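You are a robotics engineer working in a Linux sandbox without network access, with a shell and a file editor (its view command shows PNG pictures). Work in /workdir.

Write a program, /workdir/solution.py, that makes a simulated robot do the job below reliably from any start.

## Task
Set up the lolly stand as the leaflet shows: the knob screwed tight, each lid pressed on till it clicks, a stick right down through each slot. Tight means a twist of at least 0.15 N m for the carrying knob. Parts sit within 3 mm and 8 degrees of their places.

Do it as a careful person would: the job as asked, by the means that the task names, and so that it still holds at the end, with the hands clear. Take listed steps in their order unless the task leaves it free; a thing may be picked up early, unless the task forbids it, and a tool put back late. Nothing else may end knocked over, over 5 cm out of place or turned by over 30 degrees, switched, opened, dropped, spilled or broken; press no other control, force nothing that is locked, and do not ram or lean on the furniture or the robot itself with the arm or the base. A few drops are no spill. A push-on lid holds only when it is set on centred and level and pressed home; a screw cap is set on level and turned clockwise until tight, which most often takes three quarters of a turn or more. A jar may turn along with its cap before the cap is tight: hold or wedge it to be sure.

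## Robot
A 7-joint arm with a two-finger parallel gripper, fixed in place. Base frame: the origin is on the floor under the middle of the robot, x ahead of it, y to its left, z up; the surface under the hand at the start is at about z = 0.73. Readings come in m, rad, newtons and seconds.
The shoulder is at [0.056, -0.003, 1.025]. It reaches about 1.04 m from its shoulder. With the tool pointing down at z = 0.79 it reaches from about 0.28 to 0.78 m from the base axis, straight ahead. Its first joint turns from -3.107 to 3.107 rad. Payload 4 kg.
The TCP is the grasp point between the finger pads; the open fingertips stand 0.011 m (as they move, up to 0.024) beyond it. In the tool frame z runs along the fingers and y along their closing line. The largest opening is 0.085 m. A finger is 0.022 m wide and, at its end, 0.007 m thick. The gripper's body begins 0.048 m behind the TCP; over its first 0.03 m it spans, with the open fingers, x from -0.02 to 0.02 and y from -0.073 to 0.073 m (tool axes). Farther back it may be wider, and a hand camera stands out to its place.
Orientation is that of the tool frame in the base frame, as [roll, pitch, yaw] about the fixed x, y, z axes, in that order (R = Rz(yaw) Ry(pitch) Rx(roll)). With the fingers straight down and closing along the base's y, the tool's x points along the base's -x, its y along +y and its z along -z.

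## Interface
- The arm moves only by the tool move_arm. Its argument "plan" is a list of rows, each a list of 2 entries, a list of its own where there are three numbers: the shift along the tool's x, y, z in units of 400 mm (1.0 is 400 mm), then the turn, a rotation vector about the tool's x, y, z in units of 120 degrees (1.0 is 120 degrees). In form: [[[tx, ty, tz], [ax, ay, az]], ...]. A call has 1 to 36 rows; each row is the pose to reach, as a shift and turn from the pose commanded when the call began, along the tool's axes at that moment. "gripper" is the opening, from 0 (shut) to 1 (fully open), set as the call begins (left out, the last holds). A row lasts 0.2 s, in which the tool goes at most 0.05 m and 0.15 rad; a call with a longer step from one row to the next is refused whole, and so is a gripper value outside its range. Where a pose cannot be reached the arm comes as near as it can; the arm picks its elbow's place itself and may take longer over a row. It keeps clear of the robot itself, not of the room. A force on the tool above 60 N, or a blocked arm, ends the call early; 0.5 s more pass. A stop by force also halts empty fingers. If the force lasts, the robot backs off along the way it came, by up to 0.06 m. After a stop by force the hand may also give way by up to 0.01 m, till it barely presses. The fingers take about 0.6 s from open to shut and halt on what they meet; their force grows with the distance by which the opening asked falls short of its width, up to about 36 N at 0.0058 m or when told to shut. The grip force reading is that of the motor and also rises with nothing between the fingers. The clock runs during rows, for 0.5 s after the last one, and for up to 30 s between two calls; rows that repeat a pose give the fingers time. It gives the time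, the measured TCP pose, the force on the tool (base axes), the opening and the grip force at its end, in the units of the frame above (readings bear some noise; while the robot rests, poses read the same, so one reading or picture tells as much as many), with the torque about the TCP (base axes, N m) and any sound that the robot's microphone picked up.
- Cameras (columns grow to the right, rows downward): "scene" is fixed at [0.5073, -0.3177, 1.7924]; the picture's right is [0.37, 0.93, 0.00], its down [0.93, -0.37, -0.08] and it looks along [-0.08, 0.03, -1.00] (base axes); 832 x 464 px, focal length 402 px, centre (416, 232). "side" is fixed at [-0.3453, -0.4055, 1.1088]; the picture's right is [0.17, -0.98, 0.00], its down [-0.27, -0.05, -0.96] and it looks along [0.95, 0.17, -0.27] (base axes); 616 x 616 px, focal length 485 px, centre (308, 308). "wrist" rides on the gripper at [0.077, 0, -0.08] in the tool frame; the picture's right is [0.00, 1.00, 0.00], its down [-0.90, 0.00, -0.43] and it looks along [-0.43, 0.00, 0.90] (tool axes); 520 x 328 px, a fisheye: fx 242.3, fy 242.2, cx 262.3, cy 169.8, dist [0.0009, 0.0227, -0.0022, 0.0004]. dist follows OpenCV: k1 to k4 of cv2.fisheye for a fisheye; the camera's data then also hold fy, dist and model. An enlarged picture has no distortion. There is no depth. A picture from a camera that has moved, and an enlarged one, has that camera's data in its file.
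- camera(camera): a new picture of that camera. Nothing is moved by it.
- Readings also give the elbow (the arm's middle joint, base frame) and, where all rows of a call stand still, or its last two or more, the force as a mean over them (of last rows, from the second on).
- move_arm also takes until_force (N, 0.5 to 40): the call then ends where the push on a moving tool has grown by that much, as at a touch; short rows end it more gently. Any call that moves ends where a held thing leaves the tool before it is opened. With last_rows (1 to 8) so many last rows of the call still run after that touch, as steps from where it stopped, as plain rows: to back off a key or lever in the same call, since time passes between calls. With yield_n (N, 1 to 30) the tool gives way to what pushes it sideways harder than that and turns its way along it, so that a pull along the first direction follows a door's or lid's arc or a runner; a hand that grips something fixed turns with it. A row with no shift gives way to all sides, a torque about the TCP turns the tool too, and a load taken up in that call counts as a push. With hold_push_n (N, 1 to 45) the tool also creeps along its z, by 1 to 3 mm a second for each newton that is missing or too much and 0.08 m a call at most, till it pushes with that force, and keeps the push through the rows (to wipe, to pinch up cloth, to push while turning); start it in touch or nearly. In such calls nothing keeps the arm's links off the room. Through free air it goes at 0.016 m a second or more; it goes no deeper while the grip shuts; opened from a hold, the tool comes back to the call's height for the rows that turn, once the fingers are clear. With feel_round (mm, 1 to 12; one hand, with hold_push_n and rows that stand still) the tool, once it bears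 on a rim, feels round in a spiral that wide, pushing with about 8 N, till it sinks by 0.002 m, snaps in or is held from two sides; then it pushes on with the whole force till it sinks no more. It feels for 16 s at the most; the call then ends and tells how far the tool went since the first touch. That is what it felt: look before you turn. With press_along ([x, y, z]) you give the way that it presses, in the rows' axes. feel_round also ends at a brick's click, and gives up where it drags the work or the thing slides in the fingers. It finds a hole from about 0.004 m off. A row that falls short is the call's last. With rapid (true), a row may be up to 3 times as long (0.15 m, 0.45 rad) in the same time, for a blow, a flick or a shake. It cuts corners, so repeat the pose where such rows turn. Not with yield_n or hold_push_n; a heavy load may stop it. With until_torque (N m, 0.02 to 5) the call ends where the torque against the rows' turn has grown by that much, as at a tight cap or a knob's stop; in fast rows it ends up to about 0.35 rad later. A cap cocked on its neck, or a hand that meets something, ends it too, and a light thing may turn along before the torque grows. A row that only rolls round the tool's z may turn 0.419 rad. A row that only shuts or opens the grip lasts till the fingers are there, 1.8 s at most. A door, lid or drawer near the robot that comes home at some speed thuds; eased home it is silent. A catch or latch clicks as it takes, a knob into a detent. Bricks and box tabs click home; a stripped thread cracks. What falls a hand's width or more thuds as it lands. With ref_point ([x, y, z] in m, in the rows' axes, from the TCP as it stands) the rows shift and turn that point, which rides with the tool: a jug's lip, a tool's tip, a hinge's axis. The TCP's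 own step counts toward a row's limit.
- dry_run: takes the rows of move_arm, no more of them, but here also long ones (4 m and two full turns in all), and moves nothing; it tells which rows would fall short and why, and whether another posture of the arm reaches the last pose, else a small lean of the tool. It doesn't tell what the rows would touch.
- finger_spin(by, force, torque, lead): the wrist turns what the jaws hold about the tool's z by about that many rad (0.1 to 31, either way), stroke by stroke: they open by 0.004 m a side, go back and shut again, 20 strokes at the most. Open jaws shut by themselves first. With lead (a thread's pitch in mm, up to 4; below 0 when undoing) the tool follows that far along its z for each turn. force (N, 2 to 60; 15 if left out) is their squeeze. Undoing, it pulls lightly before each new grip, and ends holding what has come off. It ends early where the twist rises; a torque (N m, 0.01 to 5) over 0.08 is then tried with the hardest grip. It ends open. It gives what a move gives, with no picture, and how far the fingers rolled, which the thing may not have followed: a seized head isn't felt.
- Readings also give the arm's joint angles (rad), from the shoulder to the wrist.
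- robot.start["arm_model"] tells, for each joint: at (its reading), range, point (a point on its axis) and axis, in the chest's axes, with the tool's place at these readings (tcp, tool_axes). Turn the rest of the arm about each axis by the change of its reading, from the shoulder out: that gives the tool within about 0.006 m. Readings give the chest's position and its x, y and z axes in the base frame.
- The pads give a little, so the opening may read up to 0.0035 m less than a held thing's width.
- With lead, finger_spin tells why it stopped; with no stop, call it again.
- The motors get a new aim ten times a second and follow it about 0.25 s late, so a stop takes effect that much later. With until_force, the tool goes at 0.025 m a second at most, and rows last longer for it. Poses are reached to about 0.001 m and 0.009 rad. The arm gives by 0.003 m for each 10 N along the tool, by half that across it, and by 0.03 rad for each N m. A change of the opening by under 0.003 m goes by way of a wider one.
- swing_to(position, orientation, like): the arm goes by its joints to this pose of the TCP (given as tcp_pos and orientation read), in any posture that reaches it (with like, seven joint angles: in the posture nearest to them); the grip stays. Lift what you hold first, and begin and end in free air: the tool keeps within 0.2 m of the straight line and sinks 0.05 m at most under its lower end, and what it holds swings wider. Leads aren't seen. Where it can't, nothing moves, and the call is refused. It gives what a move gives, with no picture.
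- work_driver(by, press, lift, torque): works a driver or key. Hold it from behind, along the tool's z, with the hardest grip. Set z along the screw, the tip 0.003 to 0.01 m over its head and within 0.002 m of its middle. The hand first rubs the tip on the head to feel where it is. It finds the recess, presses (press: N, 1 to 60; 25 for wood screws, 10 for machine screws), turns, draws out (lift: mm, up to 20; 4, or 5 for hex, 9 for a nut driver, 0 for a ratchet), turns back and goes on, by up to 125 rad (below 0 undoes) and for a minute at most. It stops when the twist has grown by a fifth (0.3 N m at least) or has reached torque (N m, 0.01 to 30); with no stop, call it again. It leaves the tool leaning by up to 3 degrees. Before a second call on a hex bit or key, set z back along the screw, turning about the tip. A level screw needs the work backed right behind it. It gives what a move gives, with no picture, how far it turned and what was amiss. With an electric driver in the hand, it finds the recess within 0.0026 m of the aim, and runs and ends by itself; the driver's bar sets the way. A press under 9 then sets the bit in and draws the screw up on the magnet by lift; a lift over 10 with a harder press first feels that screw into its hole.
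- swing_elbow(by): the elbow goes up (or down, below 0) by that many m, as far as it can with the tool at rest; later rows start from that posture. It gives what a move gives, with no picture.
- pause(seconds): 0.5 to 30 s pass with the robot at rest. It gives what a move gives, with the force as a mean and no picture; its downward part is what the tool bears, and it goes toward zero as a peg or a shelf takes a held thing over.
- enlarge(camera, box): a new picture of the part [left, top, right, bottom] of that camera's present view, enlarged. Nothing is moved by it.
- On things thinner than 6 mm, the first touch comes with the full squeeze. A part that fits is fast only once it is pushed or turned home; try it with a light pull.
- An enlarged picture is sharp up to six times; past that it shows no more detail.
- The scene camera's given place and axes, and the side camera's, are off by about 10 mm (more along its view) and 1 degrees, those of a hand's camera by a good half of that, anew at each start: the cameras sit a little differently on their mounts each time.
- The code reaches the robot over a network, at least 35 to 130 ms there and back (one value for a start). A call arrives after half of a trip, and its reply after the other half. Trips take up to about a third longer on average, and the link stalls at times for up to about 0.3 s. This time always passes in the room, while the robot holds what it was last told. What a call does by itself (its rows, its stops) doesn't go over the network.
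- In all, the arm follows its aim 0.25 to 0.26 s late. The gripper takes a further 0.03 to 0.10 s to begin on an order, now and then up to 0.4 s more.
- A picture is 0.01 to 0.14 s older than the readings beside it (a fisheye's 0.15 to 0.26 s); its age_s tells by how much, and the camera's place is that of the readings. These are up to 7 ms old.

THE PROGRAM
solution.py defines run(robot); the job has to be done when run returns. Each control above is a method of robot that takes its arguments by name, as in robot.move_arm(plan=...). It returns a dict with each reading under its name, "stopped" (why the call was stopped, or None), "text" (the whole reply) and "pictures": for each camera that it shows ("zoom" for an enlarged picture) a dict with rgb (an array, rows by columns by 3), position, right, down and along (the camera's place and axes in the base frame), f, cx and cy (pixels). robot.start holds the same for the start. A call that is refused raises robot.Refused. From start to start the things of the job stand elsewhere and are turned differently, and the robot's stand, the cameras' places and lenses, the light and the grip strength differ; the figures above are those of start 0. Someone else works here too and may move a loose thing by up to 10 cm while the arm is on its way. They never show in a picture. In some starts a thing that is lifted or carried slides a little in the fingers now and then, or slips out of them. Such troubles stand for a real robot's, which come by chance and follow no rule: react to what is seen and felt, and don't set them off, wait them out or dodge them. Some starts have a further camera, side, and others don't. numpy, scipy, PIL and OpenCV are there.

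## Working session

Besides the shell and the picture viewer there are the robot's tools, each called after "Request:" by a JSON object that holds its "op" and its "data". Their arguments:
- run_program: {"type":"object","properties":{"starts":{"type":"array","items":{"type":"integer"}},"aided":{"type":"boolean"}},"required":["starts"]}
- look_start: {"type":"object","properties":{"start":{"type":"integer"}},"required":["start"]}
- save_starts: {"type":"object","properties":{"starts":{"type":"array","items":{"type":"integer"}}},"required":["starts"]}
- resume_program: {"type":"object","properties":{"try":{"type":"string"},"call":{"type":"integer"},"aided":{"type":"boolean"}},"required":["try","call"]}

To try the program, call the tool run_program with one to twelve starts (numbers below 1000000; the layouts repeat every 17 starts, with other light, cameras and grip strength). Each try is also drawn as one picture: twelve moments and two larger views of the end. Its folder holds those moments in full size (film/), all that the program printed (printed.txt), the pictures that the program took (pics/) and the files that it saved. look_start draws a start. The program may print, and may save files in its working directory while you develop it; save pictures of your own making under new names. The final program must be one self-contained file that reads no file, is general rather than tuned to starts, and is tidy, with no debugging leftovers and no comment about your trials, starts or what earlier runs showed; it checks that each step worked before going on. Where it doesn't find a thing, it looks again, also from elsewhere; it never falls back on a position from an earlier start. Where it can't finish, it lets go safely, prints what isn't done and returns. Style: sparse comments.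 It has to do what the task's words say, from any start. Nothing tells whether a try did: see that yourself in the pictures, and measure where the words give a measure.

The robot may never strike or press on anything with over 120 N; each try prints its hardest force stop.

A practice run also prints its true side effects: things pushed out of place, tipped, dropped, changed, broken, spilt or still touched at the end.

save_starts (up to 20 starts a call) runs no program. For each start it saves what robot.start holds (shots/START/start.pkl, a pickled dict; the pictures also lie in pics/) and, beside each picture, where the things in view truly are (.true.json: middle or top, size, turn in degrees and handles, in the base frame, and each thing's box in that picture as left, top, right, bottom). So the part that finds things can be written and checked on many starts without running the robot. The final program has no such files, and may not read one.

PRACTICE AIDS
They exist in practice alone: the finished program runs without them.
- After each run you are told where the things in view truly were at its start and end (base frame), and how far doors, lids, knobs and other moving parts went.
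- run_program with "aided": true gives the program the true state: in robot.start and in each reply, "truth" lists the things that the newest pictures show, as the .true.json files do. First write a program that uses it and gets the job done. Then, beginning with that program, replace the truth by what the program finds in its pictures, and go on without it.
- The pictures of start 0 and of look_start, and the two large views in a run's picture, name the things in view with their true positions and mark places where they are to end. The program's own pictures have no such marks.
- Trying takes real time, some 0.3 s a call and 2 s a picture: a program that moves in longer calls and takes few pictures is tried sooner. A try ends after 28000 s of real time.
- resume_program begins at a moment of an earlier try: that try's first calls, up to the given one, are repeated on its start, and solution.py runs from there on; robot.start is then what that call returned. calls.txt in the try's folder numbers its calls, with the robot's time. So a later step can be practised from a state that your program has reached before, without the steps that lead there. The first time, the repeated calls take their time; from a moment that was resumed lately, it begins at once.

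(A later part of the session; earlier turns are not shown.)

```bash
cd /workdir && ls src dev && wc -l src/* && cat src/a_geometry.py src/b_vision.py
```

```text
dev:
build.py
cal9.pkl
geo.pkl
geo0.py
hand0.py
lib0.py
lib1.py
mkscenes.py
mock.py
mont.py
off.py
room0.py
scenes.pkl
show.sh
t1.py
t10.py
t11.py
t12.py
t13.py
t14.py
t15.py
t16.py
t17.py
t18.py
t2.py
t3.py
t4.py
t5.py
t6.py
t7.py
t8.py
t9.py

src:
a_geometry.py
b_vision.py
c_scene.py
d_arm.py
e_plan.py
f_job.py
z_debug.py
  280 src/a_geometry.py
  224 src/b_vision.py
  175 src/c_scene.py
  120 src/d_arm.py
  125 src/e_plan.py
  413 src/f_job.py
   44 src/z_debug.py
 1381 total
"""Sets up the lolly stand: ring holder, knob, moulds, lids and sticks, in the leaflet's order."""
from collections import namedtuple
from functools import partial
from itertools import product

import cv2
import numpy as np
from numpy.linalg import inv
from scipy.ndimage import map_coordinates, maximum_filter
from scipy.spatial.distance import cdist
from scipy.spatial.transform import Rotation

UP = np.array([0., 0., 1.])


class Unfinished(Exception):
    """A step that could not be done."""


class Setback(Exception):
    """A mishap that another attempt may mend."""


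# ---------------------------------------------------------------- frames

def frame(axes=np.eye(3), origin=(0, 0, 0)):
    pose = np.eye(4)
    pose[:3, :3], pose[:3, 3] = axes, origin
    return pose


def turn(vector):
    return Rotation.from_rotvec(vector).as_matrix()


def rotvec(axes):
    return Rotation.from_matrix(axes).as_rotvec()


def twist(six):
    return frame(turn(six[3:6]), six[:3])


def upright(origin, yaw=0.):
    return frame(turn(yaw * UP), origin)


def raised(pose, by):
    return frame(origin=by * UP) @ pose


def apply(pose, points):
    return points @ pose[:3, :3].T + pose[:3, 3]


def norm(vectors):
    return np.linalg.norm(vectors, axis=-1)


def unit(vectors):
    return vectors / np.maximum(norm(vectors), 1e-12)[..., None]


def level(angle):
    return np.stack([np.cos(angle), np.sin(angle), np.zeros_like(angle)], -1)


def bearing(vector):
    return np.arctan2(vector[..., 1], vector[..., 0])


def wrap(angle, period=2 * np.pi):
    return (angle + period / 2) % period - period / 2


def lean(pose):
    return np.arccos(np.clip(pose[2, 2], -1, 1))


def attitude(heading, tilt):
    """Tool axes with the camera's side toward `heading` and the fingers leaning that way by `tilt`."""
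    return turn(heading * UP) @ turn([0, -tilt, 0]) @ np.diag([1., -1., -1.])


# ---------------------------------------------------------------- the hand

MOUNT = frame(attitude(np.pi / 2, 0) @ np.diag([1., -1., -1.]), (.0771, 0, -.0804))
MOUNT[:3, :3] = turn([0, -.445, 0]) @ MOUNT[:3, :3]


def fingertip(width):
    """How far the fingertips stand beyond the TCP."""
    return np.sqrt(.0571 ** 2 - (width / 2 - .0042) ** 2) - .0331


def hand_boxes(width):
    """The hand as boxes in the tool frame, each a low and a high corner."""
    gap, tip = width / 2, fingertip(width)
    finger = np.array([[(-.011, gap, tip - .038), (.011, gap + .007, tip)],
                       [(-.008, gap, tip - .04), (.008, gap + .0145, tip - .006)],
                       [(-.018, gap, tip - .06), (.018, gap + .034, tip - .039)],
                       [(-.018, .01, -.095), (.018, .061 + gap / 3, tip - .06)]])
    body = [[(-.02, -.04, -.075), (.02, .04, -.048)],
            [(-.038, -.04, -.16), (.038, .04, -.075)],
            [(-.058, -.016, -.118), (-.034, .016, -.083)],
            [(.066, -.014, -.113), (.104, .014, -.078)],
            [(.03, -.045, -.162), (.08, .045, -.14)],
            [(-.044, -.044, -.35), (.044, .044, -.16)]]
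    return np.concatenate([finger, np.sort(finger * [1, -1, 1], axis=1), body])


def hand_points(width):
    """Points along the edges and over the lower faces of the hand's boxes."""
    points = []
    for low, high in hand_boxes(width):
        pitch = .01 if high[2] > -.1 else .03
        axes = [np.linspace(a, b, int((b - a) / pitch) + 2) for a, b in zip(low, high)]
        grid = np.stack(np.meshgrid(*axes), -1).reshape(-1, 3)
        points.append(grid[(((grid == low) | (grid == high)).sum(1) >= 2) | (grid[:, 2] == high[2])])
    return np.concatenate(points)


# ---------------------------------------------------------------- the parts

# Radius against height; a part's frame lies in the middle of its foot.
PROFILE = {kind: np.array(nodes).T for kind, nodes in {
    'base': [(0, .078), (.004, .078), (.0041, .0127), (.0565, .0127), (.0566, .009), (.075, .009),
             (.079, .004), (.0935, .004)],
    'holder': [(0, .017), (.022, .017)],
    'knob': [(0, .011), (.015, .011), (.0399, .0076), (.04, .0157), (.0535, .0157), (.058, .011)],
    'mould': [(0, .0138), (.026, .016), (.0528, .0181), (.053, .022), (.0552, .022), (.0554, .0184),
              (.074, .0184), (.075, .0175)],
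    'lid': [(0, .022), (.0134, .022), (.0135, .009), (.022, .009)],
    'stick': [(z, .004) for z in np.linspace(0, .114, 9)],
    'rack': [(0, .022), (.035, .024)]}.items()}
RINGS = .062 * level(np.arange(6) * np.pi / 3)
SLOTS = np.array([(0, y, 0) for y in np.arange(-2.5, 3) * .032])
RACK = np.array([.024, .096, .035])

# What an edge shows in: brightness of either sign, or a colour that is stronger inside.
PLAIN, LIGHT, GREEN, PINK, WOOD = range(5)


def circle(radius, z, channel, count=48, centre=0., side=1, bulge=0.):
    """Edge points as rows of place, tangent, outward direction, channel and rounding."""
    out = level((np.arange(count) + .5) * 2 * np.pi / count)
    return np.c_[out * radius + z * UP + centre, np.cross(UP, out), out * side, [(channel, bulge)] * count]


def segment(start, end, out, channel, count):
    share = np.arange(1, count + 1)[:, None] / (count + 1)
    return np.c_[start + (end - start) * share, [[*unit(end - start), *out, channel, 0]] * count]


def polygon(corners, channel, count, side=1):
    corners = np.array(corners)
    return np.vstack([segment(a, b, side * np.cross(unit(b - a), UP), channel, count)
                      for a, b in zip(corners, np.roll(corners, -1, 0))])


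def hexagon(across, z, side=1):
    return polygon(level(np.radians(30 + 60 * np.arange(6))) * across / 3 ** .5 + z * UP, PLAIN, 5, side)


def rectangle(x, y, z, channel, count):
    return polygon([(x, y, z), (-x, y, z), (-x, -y, z), (x, -y, z)], channel, count)


def flanks(r0, z0, r1, z1, eye, channel, count):
    """The two outlines of a cone as the eye sees them."""
    cosine = (r0 + (r1 - r0) / (z1 - z0) * (eye[2] - z0)) / max(norm(eye[:2]), 1e-6)
    if abs(cosine) > .9:
        return np.zeros((0, 11))
    sides = level(bearing(eye) + np.array([1, -1]) * np.arccos(cosine))
    return np.vstack([segment(out * r0 + z0 * UP, out * r1 + z1 * UP, out, channel, count) for out in sides])


def facing_away(edges, eye, margin=0.):
    return edges[(unit(eye - edges[:, :3]) * edges[:, 6:9]).sum(1) < margin]


def edge_model(kind, eye):
    """The edges that a part shows to an eye, both in the part's frame."""
    if kind == 'base':
        edges = [circle(.0766, .004, LIGHT, 96), circle(.0127, .0565, PLAIN, 36),
                 circle(.003, .0935, PLAIN, 12), flanks(.0127, .008, .0127, .0565, eye, PLAIN, 10)]
    elif kind == 'holder':
        rings = np.vstack([circle(radius, .0037, PLAIN, 30, centre, side)
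                           for centre in RINGS for radius, side in ((.026, 1), (.019, -1))])
        edges = [facing_away(rings[norm(rings[:, :2]) > .038], eye, .05),
                 facing_away(np.vstack([circle(.017, .022, PLAIN, 24), hexagon(.017, .022, -1)]), eye, .2)]
    elif kind == 'knob':
        edges = [circle(r, z, PINK, 36) for r, z in ((.011, 0), (.0155, .04), (.0155, .0535), (.011, .058))]
        edges += [flanks(.011, 0, .011, .015, eye, PINK, 6), flanks(.011, .015, .0076, .04, eye, PINK, 8),
                  flanks(.0155, .04, .0155, .0535, eye, PINK, 6)]
    elif kind == 'mould':
        edges = [circle(.0132, .0012, GREEN, bulge=.0009), circle(.0212, .0538, GREEN, bulge=.001),
                 circle(.0175, .0738, GREEN, bulge=.0009), circle(.0169, .074, LIGHT, side=-1, bulge=.0009),
                 flanks(.014, 0, .0183, .053, eye, GREEN, 12), flanks(.0184, .056, .0184, .074, eye, GREEN, 6)]
    elif kind == 'lid':
        edges = [circle(.022, 0, PINK, 64), circle(.022, .0134, PINK, 64),
                 flanks(.022, 0, .022, .0134, eye, PINK, 4)]
    elif kind == 'stick':
        out = unit(np.cross(UP, eye))
        corner = np.sign(out) * (.005, .001, 0)
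        edges = [segment(side * corner + .004 * UP, side * corner + .11 * UP, side * out, WOOD, 24) for side in (1, -1)]
    else:
        top, foot = rectangle(*RACK, WOOD, 16), rectangle(*RACK[:2], 0, WOOD, 16)
        edges = [facing_away(top, eye), foot[((eye - foot[:, :3]) * foot[:, 6:9]).sum(1) > 0]]
    return np.vstack(edges)


def post_edges(_):
    return np.vstack([hexagon(.016, .075), hexagon(.011, .079)])


def slot_edges(eye):
    foot = rectangle(.009, .0078, .0134, PLAIN, 12)
    slot = np.vstack(np.split(rectangle(.0056, .0015, .018, PLAIN, 12), 4)[::2])
    return np.vstack([rectangle(.009, .0078, .0215, PLAIN, 12), foot[((eye - foot[:, :3]) * foot[:, 6:9]).sum(1) > 0],
                      slot[((eye - slot[:, :3]) * slot[:, 6:9]).sum(1) < .8 * eye[2]]])


class Thing:
    def __init__(self, kind, pose):
        self.kind, self.pose = kind, pose

    @property
    def origin(self):
        return self.pose[:3, 3]

    @property
    def yaw(self):
        return bearing(self.pose[:3, 0])

    def ball(self):
        """Middle and radius of a ball that holds the thing."""
        heights, radii = PROFILE[self.kind]
        radius = .1 if self.kind in ('holder', 'rack') else np.hypot(radii, heights - heights[-1] / 2).max()
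        return apply(self.pose, heights[-1] / 2 * UP), radius

    def contains(self, points):
        local = apply(inv(self.pose), points)
        z, radius = local[..., 2], norm(local[..., :2])
        if self.kind in ('rack', 'stick'):
            half = RACK * [1, 1, .5] if self.kind == 'rack' else np.array([.005, .0015, .057])
            return (abs(local - half[2] * UP) < half - .0003).all(-1)
        inside = radius < np.interp(z, *PROFILE[self.kind], left=0, right=0) - .0003
        if self.kind == 'holder':
            flat = level(wrap(bearing(local), np.pi / 3)) * radius[..., None]
            off = norm(flat - RINGS[0])
            spoke = (abs(flat[..., 1]) < .006) & (radius < .04)
            inside |= (z > 0) & (z < .0036) & (spoke | (off > .019) & (off < .026))
        return inside

    def blocks(self, points, ways, length):
        """Which rays, from points along unit ways, pass through the thing."""
        middle, radius = self.ball()
        nearest = ((middle - points) * ways).sum(1)
        near = (norm(points + ways * nearest[:, None] - middle) < radius) & (nearest > -radius)
        steps = nearest[near, None] + np.linspace(-radius, radius, 64)
        inside = self.contains(points[near, None] + ways[near, None] * steps[..., None])
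        near[near] = (inside & (steps > .001) & (steps < length)).any(1)
        return near

    def discs(self):
        """Level discs that outline the thing, as rows of middle and radius in its own frame."""
        if self.kind == 'rack':
            return np.array([(0, y, RACK[2], .027) for _, y, _ in SLOTS])
        discs = [(0, 0, z, r) for z, r in PROFILE[self.kind].T]
        return np.array(discs + [(x, y, .004, .026) for x, y, _ in RINGS if self.kind == 'holder'])

    def outline(self):
        rim = level(np.arange(12) * np.pi / 6)
        return apply(self.pose, np.vstack([disc[:3] + disc[3] * rim for disc in self.discs()]))

    def columns(self):
        """Upright cylinders that cover the thing, as rows of x, y, top and radius."""
        nodes = self.discs()
        return np.c_[apply(self.pose, nodes[:, :3]) + np.outer(nodes[:, 3] * np.sin(lean(self.pose)), UP), nodes[:, 3]]


# ---------------------------------------------------------------- pictures

class View:
    """A picture and its camera. `error` is the mounting error that all wrist views share."""

    def __init__(self, picture, error, width=.085):
        axes = np.array([picture[key] for key in ('right', 'down', 'along')]).T
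        self.given = frame(Rotation.from_matrix(axes).as_matrix(), picture['position'])
        self.tool = self.given @ inv(MOUNT)
        self.error, self.width = error, width
        self.focal = np.array([picture['f'], picture.get('fy', picture['f'])])
        self.centre = np.array([picture['cx'], picture['cy']]) - .5
        self.dist = picture.get('dist')
        self.raw = picture['rgb']  #D
        self.rgb = cv2.GaussianBlur(picture['rgb'].astype(np.float32), (0, 0), .8)
        self.size = np.array(self.rgb.shape[1::-1])
        r, g, b = self.rgb.transpose(2, 0, 1)
        light = (r + g + b) / 3
        self.channels = np.array([light, light, g - (r + b) / 2, r - g, g - b])

    @property
    def pose(self):
        return self.given @ twist(self.error)

    @property
    def eye(self):
        return self.pose[:3, 3]

    def project(self, points):
        local = apply(inv(self.pose), points)
        if self.dist is None:
            return self.centre + self.focal * local[..., :2] / np.maximum(local[..., 2:], 1e-4)
        angle = np.arctan2(norm(local[..., :2]), local[..., 2])
        angle = angle * np.polyval([*self.dist[::-1], 1], np.minimum(angle, 1.3) ** 2)
        return self.centre + self.focal * unit(local[..., :2]) * angle[..., None]

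    def covers(self, pixels):
        inside = ((pixels > 3) & (pixels < self.size - 4)).all(-1)
        return inside if self.dist is None else inside & (norm(pixels - self.centre) < 1.08 * self.focal[0])

    def behind_hand(self, points, margin=.0005):
        start, end = apply(inv(self.tool), self.eye), apply(inv(self.tool), points)
        boxes = hand_boxes(self.width)[:9] + np.array([-margin, margin])[:, None]
        shares = (boxes[None] - start) / (end - start + 1e-9)[:, None, None]
        enter, leave = shares.min(2).max(-1), shares.max(2).min(-1)
        return ((enter < leave) & (enter > 0) & (enter < 1)).any(1)

    def colour(self, channel):
        """Where the picture has a part's colour, whatever the light and the camera's cast."""
        logs = np.log(self.rgb + 8)
        tints = (logs - logs.mean(2, keepdims=True)).reshape(-1, 3)
        bright = self.channels[LIGHT].ravel() > np.median(self.channels[LIGHT])
        r, g, b = (logs - np.median(tints[bright], 0)).transpose(2, 0, 1)
        mask = {GREEN: (g - r > .1) & (g - b > .3), PINK: (r - g > .25) & (b - g > -.06),
                WOOD: (r - g > .1) & (g - b > .17) & (r - b > .4)}[channel]
        return mask.astype(np.float32)

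    def sample(self, image, points):
        """An image's values at a grid of points; NaN where the view does not show them."""
        shown = np.ones(image.shape, np.uint8)
        for low, high in hand_boxes(self.width)[:9] if self.dist is not None else []:
            corners = self.project(apply(self.tool, np.array(list(product(*zip(low - .002, high + .002))))))
            cv2.fillConvexPoly(shown, cv2.convexHull(corners.astype(np.int32)), 0)
        pixels = self.project(points).astype(np.float32)
        values = cv2.remap(np.where(shown, image, np.nan).astype(np.float32), pixels, None, cv2.INTER_LINEAR)
        return np.where(self.covers(pixels), values, np.nan)


class Edges:
    """The strength of a picture's edges across a thing's visible model edges, within a span."""

    def __init__(self, view, thing, others, span, model=None):
        eye = view.eye
        rows = (model or partial(edge_model, thing.kind))(apply(inv(thing.pose), eye))
        points = apply(thing.pose, rows[:, :3])
        ways, out = unit(eye - points), rows[:, 6:9] @ thing.pose[:3, :3].T
        across = unit(np.cross(rows[:, 3:6] @ thing.pose[:3, :3].T, ways))
        across *= np.sign((across * out).sum(1))[:, None]
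        points = points + across * rows[:, 10:]
        channel, beside = rows[:, 9].astype(int), points + across * .0006
        hidden = ~view.covers(view.project(points)) | view.behind_hand(beside)
        if model is None:
            behind = thing.blocks(beside, -ways, 1.) & (channel >= GREEN)
            hidden |= behind | thing.blocks(beside + ways * .002, ways, 1.) & (channel != LIGHT)
        for other in others:
            if other is not thing:
                hidden |= other.blocks(beside, ways, 1.)
        self.points, self.across, channel = points[~hidden], across[~hidden], channel[~hidden]
        self.step = norm(thing.ball()[0] - eye) / view.focal[0]
        self.half = max(int(span / self.step), 3)
        offsets = np.arange(-self.half - 1, self.half + 2) * self.step
        u, v = np.moveaxis(view.project(self.points[:, None] + self.across[:, None] * offsets[:, None]), -1, 0)
        values, light = (map_coordinates(view.channels, [u * 0 + which, v, u], order=1, mode='nearest')
                         for which in (channel[:, None], LIGHT))
        drop = (values[:, :-2] - values[:, 2:]) / (light.mean(1, keepdims=True) + 20)
        self.strength = np.where(channel[:, None] == PLAIN, abs(drop), drop)

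    def support(self, shifts):
        """How well the edges would fit, for each shift of the thing."""
        index = np.rint(shifts @ self.across.T / self.step).astype(int) + self.half
        padded = np.pad(np.tanh(np.maximum(self.strength, 0) / .08), ((0, 0), (1, 1)))
        return padded[np.arange(len(padded)), np.clip(index + 1, 0, 2 * self.half + 2)].sum(1)

    def offsets(self):
        """For each point the distance to the picture's edge, and whether there is one."""
        nearness = np.exp(-.5 * np.linspace(-1, 1, 2 * self.half + 1) ** 2)
        index = np.clip((self.strength * nearness).argmax(1), 1, 2 * self.half - 1)
        before, peak, after = (self.strength[np.arange(len(index)), index + k] for k in (-1, 0, 1))
        fraction = np.clip((after - before) / np.maximum(2 * (2 * peak - before - after), 1e-6), -1, 1)
        return (index - self.half + fraction) * self.step, (peak > .025) & (peak >= before) & (peak >= after)

    def equations(self, about):
        """Weighted rows that tie a small twist of the thing, in the frame `about`, to its edges."""
        offsets, found = self.offsets()
        noise = max(self.step, .0004)
        weight = found / noise / np.sqrt(1 + (offsets / noise) ** 2)
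        points, across = apply(inv(about), self.points), self.across @ about[:3, :3]
        return np.c_[across, np.cross(points, across)] * weight[:, None], offsets * weight

    def agreeing(self):
        offsets, found = self.offsets()
        return found & (abs(offsets) < max(self.step, .0006))


STANDING = np.array([.02, .02, 1e-5, 1e-5, 1e-5, .1])


def fit(views, group, others, search=.004, slack=STANDING, about=None, model=None):
    """Moves a rigid group of things onto its edges in the views. Returns the share that agrees.

    `slack` is how far each part of the twist may be expected to go, in the frame `about`."""
    about = frame(origin=group[0].ball()[0]) if about is None else about
    starts = [thing.pose for thing in group]

    def edges_at(six, span):
        for thing, start in zip(group, starts):
            thing.pose = about @ twist(six) @ inv(about) @ start
        return [Edges(view, thing, others, span, model) for view in views for thing in group]

    six = np.zeros(6)
    edges = edges_at(six, search * 1.5)
    steps = np.arange(-search, search, max(min(e.step for e in edges), search / 25))
    shifts = np.zeros((len(steps) ** 2, 3))
    shifts[:, np.argsort(slack[:3])[1:]] = list(product(steps, steps))
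    six[:3] = shifts[sum(e.support(shifts @ about[:3, :3].T) for e in edges).argmax()]
    for span in np.minimum((.003, .002, .0015, .0012, .001), search):
        rows, wanted = zip(*(e.equations(about @ twist(six)) for e in edges_at(six, span)))
        six += np.linalg.lstsq(np.vstack([*rows, np.diag(1 / slack)]), np.r_[np.concatenate(wanted), -six / slack],
                               rcond=None)[0]
    agreeing = np.concatenate([e.agreeing() for e in edges_at(six, .0015)])
    return agreeing.sum() / max(len(agreeing), 25)


def fit_yaw(view, thing, model, period):
    """Turns a thing about its own axis to where the edges of `model` fit best."""
    def support(pose):
        steps = np.linspace(-.0008, .0008, 7)
        edges = Edges(view, Thing(thing.kind, pose), [], .0015, model)
        return edges.support(np.array(list(product(steps, steps, [0]))) @ pose[:3, :3].T).max() / max(len(edges.points), 1)

    poses = [thing.pose @ upright((0, 0, 0), yaw) for yaw in np.arange(-period / 2, period / 2, .04)]
    copy = Thing(thing.kind, max(poses, key=support))
    fit([view], [copy], [], .001, STANDING, copy.pose, model)
    thing.pose = frame(copy.pose[:3, :3], thing.origin)


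class Ground:
    """A square of the table, as a grid onto which views are laid flat."""

    def __init__(self, centre, z, half=.55, cell=.0025):
        steps = np.arange(-half, half, cell)
        self.cell = cell
        self.points = np.stack(np.meshgrid(steps, steps, [0.], indexing='ij'), -1)[:, :, 0] + [*centre[:2], z]

    def lay(self, view, image, height=0.):
        return view.sample(image, self.points + height * UP)

    def slopes(self, view, height=0.):
        """The view's brightness gradient on the grid, squashed to a length under one."""
        light = self.lay(view, np.log(view.channels[LIGHT] + 8), height)
        slope = np.stack(np.gradient(light), -1)
        return slope / (norm(slope) + .04)[..., None]

    def disc(self, radius):
        size = int(radius / self.cell + 1)
        return (np.hypot(*np.mgrid[-size:size + 1, -size:size + 1]) * self.cell <= radius).astype(np.float32)

    def match(self, image, shape, yaws):
        """The pose at which `shape`, a test on level points, correlates best with the image."""
        size = int(.11 / self.cell)
        offsets = np.stack([*np.mgrid[-size:size + 1, -size:size + 1] * self.cell, np.zeros((2 * size + 1,) * 2)], -1)
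        best = (-1, None)
        for yaw in yaws:
            pattern = cv2.GaussianBlur(shape(offsets @ turn(yaw * UP)).astype(np.float32), (0, 0), .8)
            padded = np.nan_to_num(image).astype(np.float32) + .01 * (np.indices(image.shape).sum(0) % 2).astype(np.float32)
            scores = cv2.matchTemplate(padded, pattern, cv2.TM_CCOEFF_NORMED)
            i, j = np.unravel_index(scores.argmax(), scores.shape)
            if scores[i, j] > best[0]:
                best = (scores[i, j], upright(self.points[i + size, j + size], yaw))
        return best

    def line(self, slopes, length, angles):
        """The straight edge of that length that brightens most toward one of the angles."""
        best = (-1, None)
        grid = np.stack(np.meshgrid(np.arange(.1, .55, self.cell), np.arange(-.55, .55, .005), [0.], indexing='ij'), -1)[:, :, 0]
        for angle in angles:
            points = apply(upright(self.points.mean((0, 1)), angle), grid)
            cells = ((points - self.points[0, 0]) / self.cell)[..., 1::-1].astype(np.float32)
            local = cv2.remap((slopes @ turn(angle * UP)[:2, :2]).astype(np.float32), cells, None, cv2.INTER_LINEAR)
            scores = cv2.blur(local[..., 0] - abs(local[..., 1]), (int(length / .005), 1), borderType=cv2.BORDER_CONSTANT)
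            if scores.max() > best[0]:
                best = (scores.max(), upright(points.reshape(-1, 3)[scores.argmax()], angle))
        return best

    def peaks(self, scores, least):
        tops = (scores == maximum_filter(scores, 9)) & (scores > least)
        return self.points[tops][np.argsort(-scores[tops])]


def mean_of(layers, doubt=0.):
    """The mean over the layers that have a value; `doubt` counts against thin evidence."""
    return np.nansum(layers, 0) / np.maximum(np.isfinite(layers).sum(0) + doubt, 1e-6)
```

```bash
cd /workdir && cat src/c_scene.py src/d_arm.py
```

```text
# ---------------------------------------------------------------- the scene

# Colour, and (height, radius) of level cuts that lie inside a standing part.
CUTS = {'lid': (PINK, [(.007, .021)]),
        'knob': (PINK, [(.007, .01), (.025, .008), (.047, .015)]),
        'mould': (GREEN, [(.005, .013), (.035, .016), (.07, .018)])}


class Scene:
    """What is known of the table: its height, the things on it and what the hand must keep off."""

    def __init__(self):
        self.error = np.zeros(6)
        self.table = .73
        self.things = []
        self.clutter = np.zeros((0, 4))
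        self.walls = []
        self.leaflet = np.zeros((0, 4))

    def columns(self, *without):
        return np.vstack([self.clutter, self.leaflet, *(t.columns() for t in self.things if t not in without)])

    def wall_gap(self, points):
        return min([.015 - apply(inv(wall), points)[..., 0].max() for wall in self.walls], default=1.)

    def rough_middles(self, picture):
        """Where the green and the pink parts gather, from the room's camera."""
        view = View(picture, np.zeros(6))
        ground = Ground(np.zeros(2), self.table, 1.1, .005)
        middles = []
        for channel in (GREEN, PINK):
            points = ground.points[ground.lay(view, view.colour(channel), .03) > .5]
            points = points[norm(points[:, :2]) < 1.]
            middles.append(np.median(points, 0) if len(points) > 20 else None)
        return middles

    def find_holder(self, view, centre, height=0.):
        ground = Ground(centre, self.table + height)
        light = ground.lay(view, np.log(view.channels[LIGHT] + 8), .003)
        blur = [cv2.GaussianBlur(layer.astype(np.float32), (0, 0), 5) for layer in (np.nan_to_num(light), np.isfinite(light))]
        relief = np.clip(light - blur[0] / (blur[1] + 1e-6), -.15, .15)
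        shape = Thing('holder', np.eye(4))
        score, pose = ground.match(relief, lambda points: shape.contains(points + .002 * UP), np.radians(np.arange(0, 60, 5)))
        log('holder score', score)  #D
        return Thing('holder', pose) if score > .3 else None

    def sight_holder(self, view, centre):
        """The holder as a view shows it before calibration, when it may seem too near or too far."""
        for height in (0, .015, -.015, .03, -.03):
            if holder := self.find_holder(view, centre, height):
                shares = [fit([view], [holder], [], .005, np.array([.02, .02, .02, .02, .02, .1])) for _ in range(2)]
                if shares[-1] > .75:
                    return holder
        return None

    def find_base(self, views, centre):
        ground = Ground(centre, self.table)
        rims = mean_of([norm(ground.slopes(view, .003)) for view in views], .5)
        score, pose = ground.match(rims, lambda points: abs(norm(points) - .078) < .002, [0.])
        base = Thing('base', pose)
        share = fit(views, [base], self.things)
        log('base score', score, share)  #D
        return base if score > .3 and share > .25 else None

    def find_rack(self, views, centre):
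        ground = Ground(centre, self.table, .6, .004)
        wood = mean_of([ground.lay(view, view.colour(WOOD), RACK[2] - .005) for view in views], .3)
        score, pose = ground.match(wood, lambda points: (abs(points) < RACK).all(-1), np.radians(np.arange(0, 180, 4)))
        rack = Thing('rack', pose)
        share = fit(views, [rack], self.things, .008)
        log('rack score', score, share)  #D
        if score < .5 or share < .2:
            return None
        solid = ground.points[::2, ::2][cv2.erode(wood, np.ones((3, 3)))[::2, ::2] > .7]
        solid = solid[(abs(apply(inv(rack.pose), solid)) > RACK + .02).any(1)]
        self.clutter = np.c_[solid + .1 * UP, np.full(len(solid), .006)]
        return rack

    def find_bounds(self, views, centre, outward):
        """The leaflet that leans behind the parts, and the table's sides, where walls may rise."""
        ground = Ground(centre, self.table)
        slopes = mean_of([ground.slopes(view) for view in views], .5)
        score, leaflet = ground.line(slopes, .41, outward + np.radians(np.arange(-65, 65, .5)))
        log('leaflet', score, leaflet[:3, 3], bearing(leaflet[:3, 0]))  #D
        if score > .3:
            outward = bearing(leaflet[:3, 0])
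            places = np.array([(x, y, 1.1 * x) for x in np.arange(.01, .21, .02) for y in np.arange(-.22, .23, .02)])
            self.leaflet = np.c_[apply(leaflet, places), np.full(len(places), .014)]
        sides = [ground.line(-slopes, .5, outward + np.radians(side + np.arange(-25, 25, .5))) for side in (90, -90)]
        log('walls', [(round(s, 2), p[:2, 3], bearing(p[:3, 0])) for s, p in sides])  #D
        self.walls = [pose for score, pose in sides if score > .3]

    def find_standing(self, kind, views, centre, half=.55):
        """The standing parts of a kind, best first, that are not among the known things."""
        ground, (channel, cuts) = Ground(centre, self.table, half), CUTS[kind]
        layers = []
        for view in views:
            mask = view.colour(channel)
            filled = []
            for z, radius in cuts:
                flat, disc = ground.lay(view, mask, z), ground.disc(radius)
                share, shown = (cv2.filter2D(layer.astype(np.float32), -1, disc / disc.sum())
                                for layer in (np.nan_to_num(flat), np.isfinite(flat)))
                filled.append(np.where(shown > .9, share, np.nan))
            layers.append(np.mean(filled, 0))
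        found = []
        for place in ground.peaks(mean_of(layers, .1), .65)[:25]:
            part = Thing(kind, upright(place))
            taken = np.vstack([self.leaflet[:, :3], *(t.origin for t in self.things + [t for _, t in found])])
            if norm(taken[:, :2] - place[:2]).min() < .025:
                continue
            share = fit(views, [part], self.things, .006)
            log('  ', kind, part.origin, round(share, 2))  #D
            if share > .45:
                found.append((share, part))
        return [part for _, part in sorted(found, key=lambda pair: -pair[0])]

    def calibrate(self, views, things):
        """Fits the camera's mounting error, the table's height and the standing things together."""
        for span in (.003, .003, .002, .0015, .001, .001):
            blocks, wanted = [], []
            for view, (k, thing) in product(views, enumerate(things)):
                edges = Edges(view, thing, self.things, span)
                if edges.agreeing().sum() < .3 * len(edges.points):
                    continue
                own, offsets = edges.equations(thing.pose)
                block = np.zeros((len(own), 7 + 3 * len(things)))
                block[:, :6], block[:, 6] = -edges.equations(view.pose)[0], own[:, 2]
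                block[:, 7 + 3 * k:10 + 3 * k] = own[:, [0, 1, 5]]
                blocks.append(block)
                wanted.append(offsets)
            damping = np.diag(np.full(7 + 3 * len(things), 30.))
            change = np.linalg.lstsq(np.vstack([*blocks, damping]), np.r_[np.concatenate(wanted), 0 * damping[0]], rcond=None)[0]
            self.shift_calibration(change[:7])
            for thing, (x, y, yaw) in zip(things, change[7:].reshape(-1, 3)):
                thing.pose = thing.pose @ upright((x, y, 0), yaw)
        log('calibrated', self.error, self.table, np.median(abs(np.concatenate(wanted))))  #D

    def shift_calibration(self, change):
        error = twist(self.error) @ twist(change[:6])
        self.error[:] = *error[:3, 3], *rotvec(error[:3, :3])
        self.table += change[6]
        for thing in self.things:
            thing.pose = raised(thing.pose, change[6])

    def calibrate_roughly(self, views, centre):
        """A first calibration, from where the holder seems to lie in each view. Returns the holder."""
        seen = []
        for view in views:
            if holder := self.sight_holder(view, centre):
                edges = Edges(view, holder, [], .002)
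                offsets, good = edges.offsets()[0], edges.agreeing()
                seen.append((view, holder, edges.points[good], edges.across[good], offsets[good]))
        if len(seen) < 4:
            return None
        holder = Thing('holder', upright([*seen[0][1].origin[:2], self.table], seen[0][1].yaw))
        sights = []
        for view, own, points, across, offsets in seen:
            relabel = upright((0, 0, 0), own.yaw - holder.yaw - wrap(own.yaw - holder.yaw, np.pi / 3))
            sights.append((view, apply(relabel @ inv(own.pose), points), across @ view.pose[:3, :3],
                           apply(inv(view.pose), points + across * offsets[:, None])))
        for _ in range(5):
            rows, wanted = [np.diag(np.repeat([.03, 0], [7, 3]))], [np.zeros(10)]
            for view, model, across, found in sights:
                points = apply(inv(view.pose) @ holder.pose, model)
                normal = across @ (inv(view.pose) @ holder.pose)[:3, :3]
                rows.append(np.c_[-across, -np.cross(points, across), normal[:, [2, 0, 1]], np.cross(model, normal)[:, 2]])
                wanted.append(((found - points) * across).sum(1))
            change = np.linalg.lstsq(np.vstack(rows), np.concatenate(wanted), rcond=None)[0]
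            self.shift_calibration(change[:7])
            holder.pose = holder.pose @ upright((*change[7:9], change[6]), change[9])
        log('rough', len(seen), self.error, self.table, np.median(abs(np.concatenate(wanted))))  #D
        return holder


# ---------------------------------------------------------------- the arm

UPPER_ARM, FOREARM, WRIST_TO_TCP, REACH = .4208, .3143, .3096, .712


class Arm:
    """Moves the tool through poses in the base frame and keeps track of where it is."""

    def __init__(self, robot):
        self.robot, self.reply = robot, robot.start
        self.shoulder = np.add(robot.start['chest position'], [*robot.start['arm_model']['point'][0][:2], 0])
        self.lens = robot.start['pictures']['wrist']
        self.pose = self.measured()

    @property
    def width(self):
        return self.reply['width']

    def measured(self):
        return frame(Rotation.from_euler('xyz', self.reply['orientation']).as_matrix(), self.reply['tcp_pos'])

    def wrist(self, pose):
        """The wrist's centre, seen from the shoulder."""
        return pose[:3, 3] - WRIST_TO_TCP * pose[:3, 2] - self.shoulder

    def elbow(self, pose):
        """The elbow at its highest, seen from the shoulder."""
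        way, length = unit(self.wrist(pose)), norm(self.wrist(pose))
        along = (UPPER_ARM ** 2 - FOREARM ** 2 + length ** 2) / (2 * length)
        return way * along + unit(UP - way * way[2]) * np.sqrt(max(UPPER_ARM ** 2 - along ** 2, 0))

    def winding(self, pose, near=0.):
        """How far the hand is wound from facing away from the shoulder."""
        return near + wrap(bearing(pose[:3, 1]) + np.pi / 2 - bearing(self.wrist(pose)) - near)

    def strain(self, pose):
        """A cost for coming near the arm's limits; infinite beyond them."""
        wrist, winding = self.wrist(pose), abs(self.winding(pose))
        bend = np.arccos(np.clip(unit(wrist - self.elbow(pose)) @ pose[:3, 2], -1, 1))
        if not .26 < norm(wrist) < REACH or norm(wrist[:2]) < .15 or bend > 1.95 or winding > 2.6:
            return np.inf
        return .05 * winding ** 2 + 10 * max(norm(wrist) - .68, 0) + max(.3 - bend, 0)

    def within_reach(self, pose):
        wrist = self.wrist(pose)
        excess = norm(wrist[:2]) - np.sqrt(REACH ** 2 - wrist[2] ** 2)
        return frame(origin=-max(excess, 0) * level(bearing(wrist))) @ pose

    def path(self, goals, step=.04):
        """Poses from here through the goals, in steps that a row can take."""
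        joints = self.reply['joint angles']
        poses, wound = [self.pose], self.winding(self.pose, joints[6] + joints[4] * np.cos(joints[5]))
        for goal in goals:
            start, ends = poses[-1], (poses[-1], goal)
            first, last = (bearing(self.wrist(end)) + by for end, by in zip(ends, (wound, self.winding(goal))))
            leaning = [turn(-by * UP) @ end[:3, :3] for end, by in zip(ends, (first, last))]
            tip, shift = rotvec(leaning[0].T @ leaning[1]), goal[:3, 3] - start[:3, 3]
            least = int(max(norm(shift) / step, np.hypot(last - first, norm(tip)) / .13)) + 1
            for count in range(least, 4 * least + 9):
                leg = [self.within_reach(frame(turn((first + (last - first) * share) * UP) @ leaning[0] @ turn(tip * share),
                                               start[:3, 3] + shift * share)) for share in np.arange(1, count + 1) / count]
                if norm(np.diff([pose[:3, 3] for pose in [start, *leg]], axis=0)).max() < .048:
                    break
            if count > 1 or norm(shift) > .0001 or norm(tip) + abs(last - first) > .001:
                poses += leg + leg[-1:]
            wound = self.winding(goal)
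        return poses[1:]

    def run(self, poses, **options):
        """Follows the poses, a row each. Returns whether a touch that was asked for ended the move."""
        for first in range(0, len(poses), 36):
            steps = [inv(self.pose) @ pose for pose in poses[first:first + 36]]
            plan = [[(step[:3, 3] / .4).tolist(), (rotvec(step[:3, :3]) / np.radians(120)).tolist()] for step in steps]
            self.reply = self.robot.move_arm(plan=plan, **options)
            self.pose = self.pose @ steps[-1]
            trace(self, len(steps), options)  #D
            stopped = self.reply['stopped']
            if stopped or norm(self.pose[:3, 3] - self.reply['tcp_pos']) > .012 and 'hold_push_n' not in options:
                self.pose = self.measured()
                if not stopped or 'asked' not in stopped:
                    raise Setback(stopped or 'the arm fell short')
                return True
        return False

    def move(self, *goals, step=.04, **options):
        poses = self.path(goals, step) or [self.pose]
        return self.run(poses + poses[-1:], **options)

    def feel(self, goal, force, step=.004):
        """Goes slowly toward the goal till it meets that force. Returns whether it did."""
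        return self.run(self.path([goal], step) or [self.pose], until_force=force)

    def grip(self, opening):
        self.run([self.pose] * 4, gripper=opening / .085)

    def raise_elbow(self):
        drift = np.array(self.reply['elbow']) - self.shoulder - self.elbow(self.pose)
        if norm(drift) > .1:
            self.reply = self.robot.swing_elbow(by=float(abs(drift[2]) + .02))
            trace(self, 'elbow', drift)  #D

    def look(self, error, *balls):
        """A view from the hand: enlarged round the balls if there are any."""
        if balls:
            middles, radii = map(np.array, zip(*balls))
            local, lens = apply(inv(self.pose @ MOUNT @ twist(error)), middles), self.lens
            pixels = unit(local[:, :2]) * np.arctan2(norm(local[:, :2]), local[:, 2])[:, None] * lens['f']
            spans = (np.arctan(radii / norm(local)) * lens['f'])[:, None] + 12
            low, high = (pixels - spans).min(0), (pixels + spans).max(0)
            size = np.array(lens['rgb'].shape[1::-1])
            half = int(np.clip((high - low).max() / 2, 44, size.min() / 2 - 2))
            u, v = np.clip((low + high) / 2 + (lens['cx'], lens['cy']), half + 1, size - half - 1).astype(int).tolist()
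            picture = self.robot.enlarge(camera='wrist', box=[u - half, v - half, u + half, v + half])['pictures']['zoom']
        else:
            picture = self.robot.camera(camera='wrist')['pictures']['wrist']
        view = View(picture, error, self.width)
        self.pose = view.tool
        return view
```

```bash
cd /workdir && cat src/e_plan.py src/z_debug.py dev/build.py
```

```text
# ---------------------------------------------------------------- planning

# width: between the pads; low: the pads' lowest corner over the part's foot; opening: to come and go with;
# turns: in how many turns it fits its seat; entry: how far over its seat it can first touch.
Handling = namedtuple('Handling', 'width low opening turns entry tilts')
TILTS = (0, .12, .25, .38, .5, .62, .75, -.15, -.3, -.45)
HANDLING = {'holder': Handling(.034, .0065, .048, 6, .037, TILTS),
            'knob': Handling(.0315, .038, .046, 48, .007, (0,)),
            'mould': Handling(.0368, .0575, .05, 48, .052, TILTS),
            'lid': Handling(.044, .002, .054, 2, .0105, TILTS),
            'stick': Handling(.002, .096, .016, 2, .083, TILTS)}
HEADINGS = np.arange(48) * np.pi / 24


class Seat:
    """A place for a part, fixed to the thing that carries it."""

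    def __init__(self, kind, host, offset):
        self.kind, self.host, self.offset = kind, host, offset

    @property
    def pose(self):
        return self.host.pose @ self.offset


def grip_on(kind, heading, tilt):
    """The tool's pose in the frame of a standing part that it holds."""
    handling, axes, bite = HANDLING[kind], attitude(heading, tilt), .008
    contact = (handling.low + bite * np.cos(tilt) + .011 * abs(np.sin(tilt))) * UP
    return frame(axes, contact - axes[:, 2] * (fingertip(handling.width) - bite))


class Planner:
    """Chooses grips and ways that the arm reaches and that keep the hand off everything else."""

    def __init__(self, arm, scene):
        self.arm, self.scene = arm, scene

    def costs(self, poses, opening, rise, *without):
        """How awkward it is to come down to each of these poses."""
        hand, columns = hand_points(opening), self.scene.columns(*without)
        columns = columns[norm(columns[:, :2] - poses[0][:2, 3]) < .2]
        costs = np.array([max(self.arm.strain(pose), self.arm.strain(raised(pose, rise))) for pose in poses])
        for k in np.flatnonzero(np.isfinite(costs)):
            points = apply(poses[k], hand)
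            near = columns[columns[:, 2] > points[:, 2].min() - .02]
            low = points[points[:, 2] < near[:, 2].max(initial=0) + .02]
            gaps = np.maximum(cdist(low[:, :2], near[:, :2]) - near[:, 3], low[:, 2:] - near[:, 2])
            gaps = np.array([gaps.min(initial=.02), self.scene.wall_gap(points) / 2])
            costs[k] += ((.004 / gaps) ** 2).sum() if gaps.min() > .001 else np.inf
        return costs

    def table(self, kind, pose, rise, *without):
        """The cost of each tilt and heading of the hand on a part at this pose."""
        handling = HANDLING[kind]
        usable = HEADINGS[::24] if kind == 'stick' else HEADINGS
        poses = [pose @ grip_on(kind, heading, tilt) for tilt in handling.tilts for heading in usable]
        table = np.full((len(handling.tilts), len(HEADINGS)), np.inf)
        table[:, ::len(HEADINGS) // len(usable)] = self.costs(poses, handling.opening, rise, *without).reshape(len(table), -1)
        return table + np.abs(handling.tilts)[:, None]

    def hardest(self, parts):
        """The part that leaves the least choice of grips; it is best taken while most seats are free."""
        choice = [np.exp(-self.table(part.kind, part.pose, .04, part)).sum() for part in parts]
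        return parts[np.argmin(np.where(np.array(choice) > .3, choice, 1e3 - np.array(choice)))]

    def grip(self, part, seats):
        """The grip that serves best both to take the part and to set it into one of the seats."""
        handling = HANDLING[part.kind]
        setting = np.min([self.table(part.kind, seat.pose, handling.entry + .04, part) for seat in seats], 0)
        setting = np.min([np.roll(setting, k, 1) for k in range(0, len(HEADINGS), len(HEADINGS) // handling.turns)], 0)
        total = self.table(part.kind, part.pose, .04, part) + setting
        tilt, heading = np.unravel_index(total.argmin(), total.shape)
        log('grip', part.kind, part.origin, 'tilt', handling.tilts[tilt], 'heading', wrap(part.yaw + HEADINGS[heading]), 'cost', total.min(), setting[tilt, heading])  #D
        if np.isinf(total.min()):
            raise Unfinished(f'there is no room to take the {part.kind} to its place')
        return grip_on(part.kind, HEADINGS[heading], handling.tilts[tilt])

    def seat(self, part, in_hand, seats):
        """The seat, and the turn in it, that the held part is best set into."""
        handling = HANDLING[part.kind]
        turns = [upright((0, 0, 0), yaw) for yaw in np.arange(handling.turns) * 2 * np.pi / handling.turns]
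        costs = np.array([self.costs([seat.pose @ by @ inv(in_hand) for by in turns], handling.opening,
                                     handling.entry + .03, part) for seat in seats])
        log('seat costs', costs.min(1))  #D
        if np.isinf(costs.min()):
            return None, None
        which, by = np.unravel_index(costs.argmin(), costs.shape)
        return seats[which], turns[by]

    def inland(self, pose):
        """The pose, moved off the walls so far that the hand can turn."""
        for wall in self.scene.walls:
            ends = apply(inv(wall) @ pose, np.array([(0, 0, 0), (0, 0, -WRIST_TO_TCP)]))[:, 0]
            pose = frame(origin=-wall[:3, 0] * max((ends + (.14, .08)).max(), 0)) @ pose
        return pose

    def way(self, goal, opening, held=None):
        """Goals that lead up, across at a height that clears everything, and down to the goal."""
        start, scene = self.arm.pose, self.scene
        points, columns = hand_points(opening), scene.columns(held)
        if held:
            points = np.vstack([points, apply(inv(start), held.outline())])
        height = max(start[2, 3], goal[2, 3])
        if norm(goal[:2, 3] - start[:2, 3]) > .04:
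            height = max(height, *(pose[2, 3] + scene.table + .09 - apply(pose, points)[:, 2].min() for pose in (start, goal)))
        least_gap = min(.04, *(scene.wall_gap(apply(pose, points)) - .003 for pose in (start, goal)))
        detour = False
        for _ in range(5):
            ends = [raised(pose, height - pose[2, 3]) for pose in (start, goal)]
            way = [ends[0], *(map(self.inland, ends) if detour else []), ends[1]]
            swept = np.array([apply(pose, points) for pose in self.arm.path(way, .015) or [start]])
            if not detour and scene.wall_gap(swept) < least_gap:
                detour = True
                continue
            swept = swept[len(self.arm.path(way[:1], .015)):].reshape(-1, 3)
            swept = swept[swept[:, 2] < columns[:, 2].max(initial=0) + .018]
            near = cdist(swept[:, :2], columns[:, :2]) < columns[:, 3] + .012
            lift = np.max((columns[:, 2] + .018 - swept[:, 2:])[near], initial=0)
            if lift < .002:
                break
            height += lift
        return [*way, goal]


import pickle, traceback, time
np.set_printoptions(precision=4, suppress=True, linewidth=220, legacy='1.25')
_D = dict(f=None, t=0, snaps=[], truth=[], n=0)
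def log(*a):
    if _D['f'] is None: _D['f'] = open('debug.txt', 'w', buffering=1)
    print('%3d %6.1f' % (_D['n'], _D['t']), *[round(float(x), 4) if isinstance(x, (float, np.floating)) else x for x in a], file=_D['f'])
def trace(arm, n, options):
    r = arm.reply
    skip = ('stopped','text','time','tcp_pos','orientation','ft_force','moment','width','grasp_force','joint angles','elbow','chest position','chest axes','truth','pictures',"joints allow a turn about the tool's z of")
    log('    .', n, options, np.array(r['tcp_pos']), 'd', np.round((r['tcp_pos'] - arm.pose[:3, 3]) * 1e3, 1), 'F', r['ft_force'], 'M', r['moment'][2], 'w', r['width'], 'j', np.round(r['joint angles'], 1), (r['stopped'] or '')[:150], {k: v for k, v in r.items() if k not in skip and not k.startswith('stopped')} or '')
def change(a, b, about=None):
    R = np.eye(3) if about is None else about[:3, :3]
    return 'shift %s turn %s' % (np.round((b[:3, 3] - a[:3, 3]) @ R * 1e3, 1), np.round(np.degrees(rotvec(b[:3, :3] @ a[:3, :3].T) @ R), 1))
def snap(job, view):
    T = job.scene.things
    _D['snaps'].append(dict(n=_D['n'], error=job.scene.error.copy(), table=job.scene.table, width=view.width, things=[(t.kind, t.pose.copy()) for t in T],
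        stand=[T.index(t) for t in job.stand], held=T.index(job.held) if job.held else None, truth=_D['truth'], walls=job.scene.walls, clutter=job.scene.clutter, leaflet=job.scene.leaflet))
def compare(job, *things):
    names = dict(base='base', holder='holder', knob='knob', mould='lolly mould', lid='lid', stick='stick', rack='rack')
    for t in things:
        c = [x for x in _D['truth'] if names[t.kind] in x['name']]
        m = t.ball()[0]
        if c:
            x = min(c, key=lambda x: norm(m - x['centre']))
            if norm(m - x['centre']) < .03:
                per = dict(base=60, holder=60, lid=180, stick=180).get(t.kind)
                log('   vs truth', t.kind, np.round((m - x['centre']) * 1e3, 1), 'yaw', round(wrap(np.degrees(t.yaw) - x['yaw'], per), 1) if per else '', 'tilt', round(np.degrees(lean(t.pose)), 1), x['tilt'])
class _Robot:
    def __init__(s, robot): s.r, s.start, s.Refused = robot, robot.start, robot.Refused
    def __getattr__(s, name):
        def call(**kw):
            r = getattr(s.r, name)(**kw); _D['n'] += 1; _D['t'] = r.get('time', _D['t'])
            if r.get('truth') and r.get('pictures'): _D['truth'] = r['truth']
            return r
        return call
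_run = run
def run(robot):
    try: _run(_Robot(robot))
    except Exception:
        log(traceback.format_exc()); print(traceback.format_exc()[-300:])
    finally:
        pickle.dump(_D['snaps'], open('snaps.pkl', 'wb')); log('cpu', time.process_time())
import glob,sys
final=len(sys.argv)>1
s=''.join(open(f).read() for f in sorted(glob.glob('/workdir/src/[a-y]_*.py')))
if final: s=''.join(l for l in s.splitlines(True) if not l.rstrip().endswith('#D'))
else: s+=open('/workdir/src/z_debug.py').read()
open('/workdir/solution.py','w').write(s); compile(s,'s','exec'); print(len(s.splitlines()),'lines')
```

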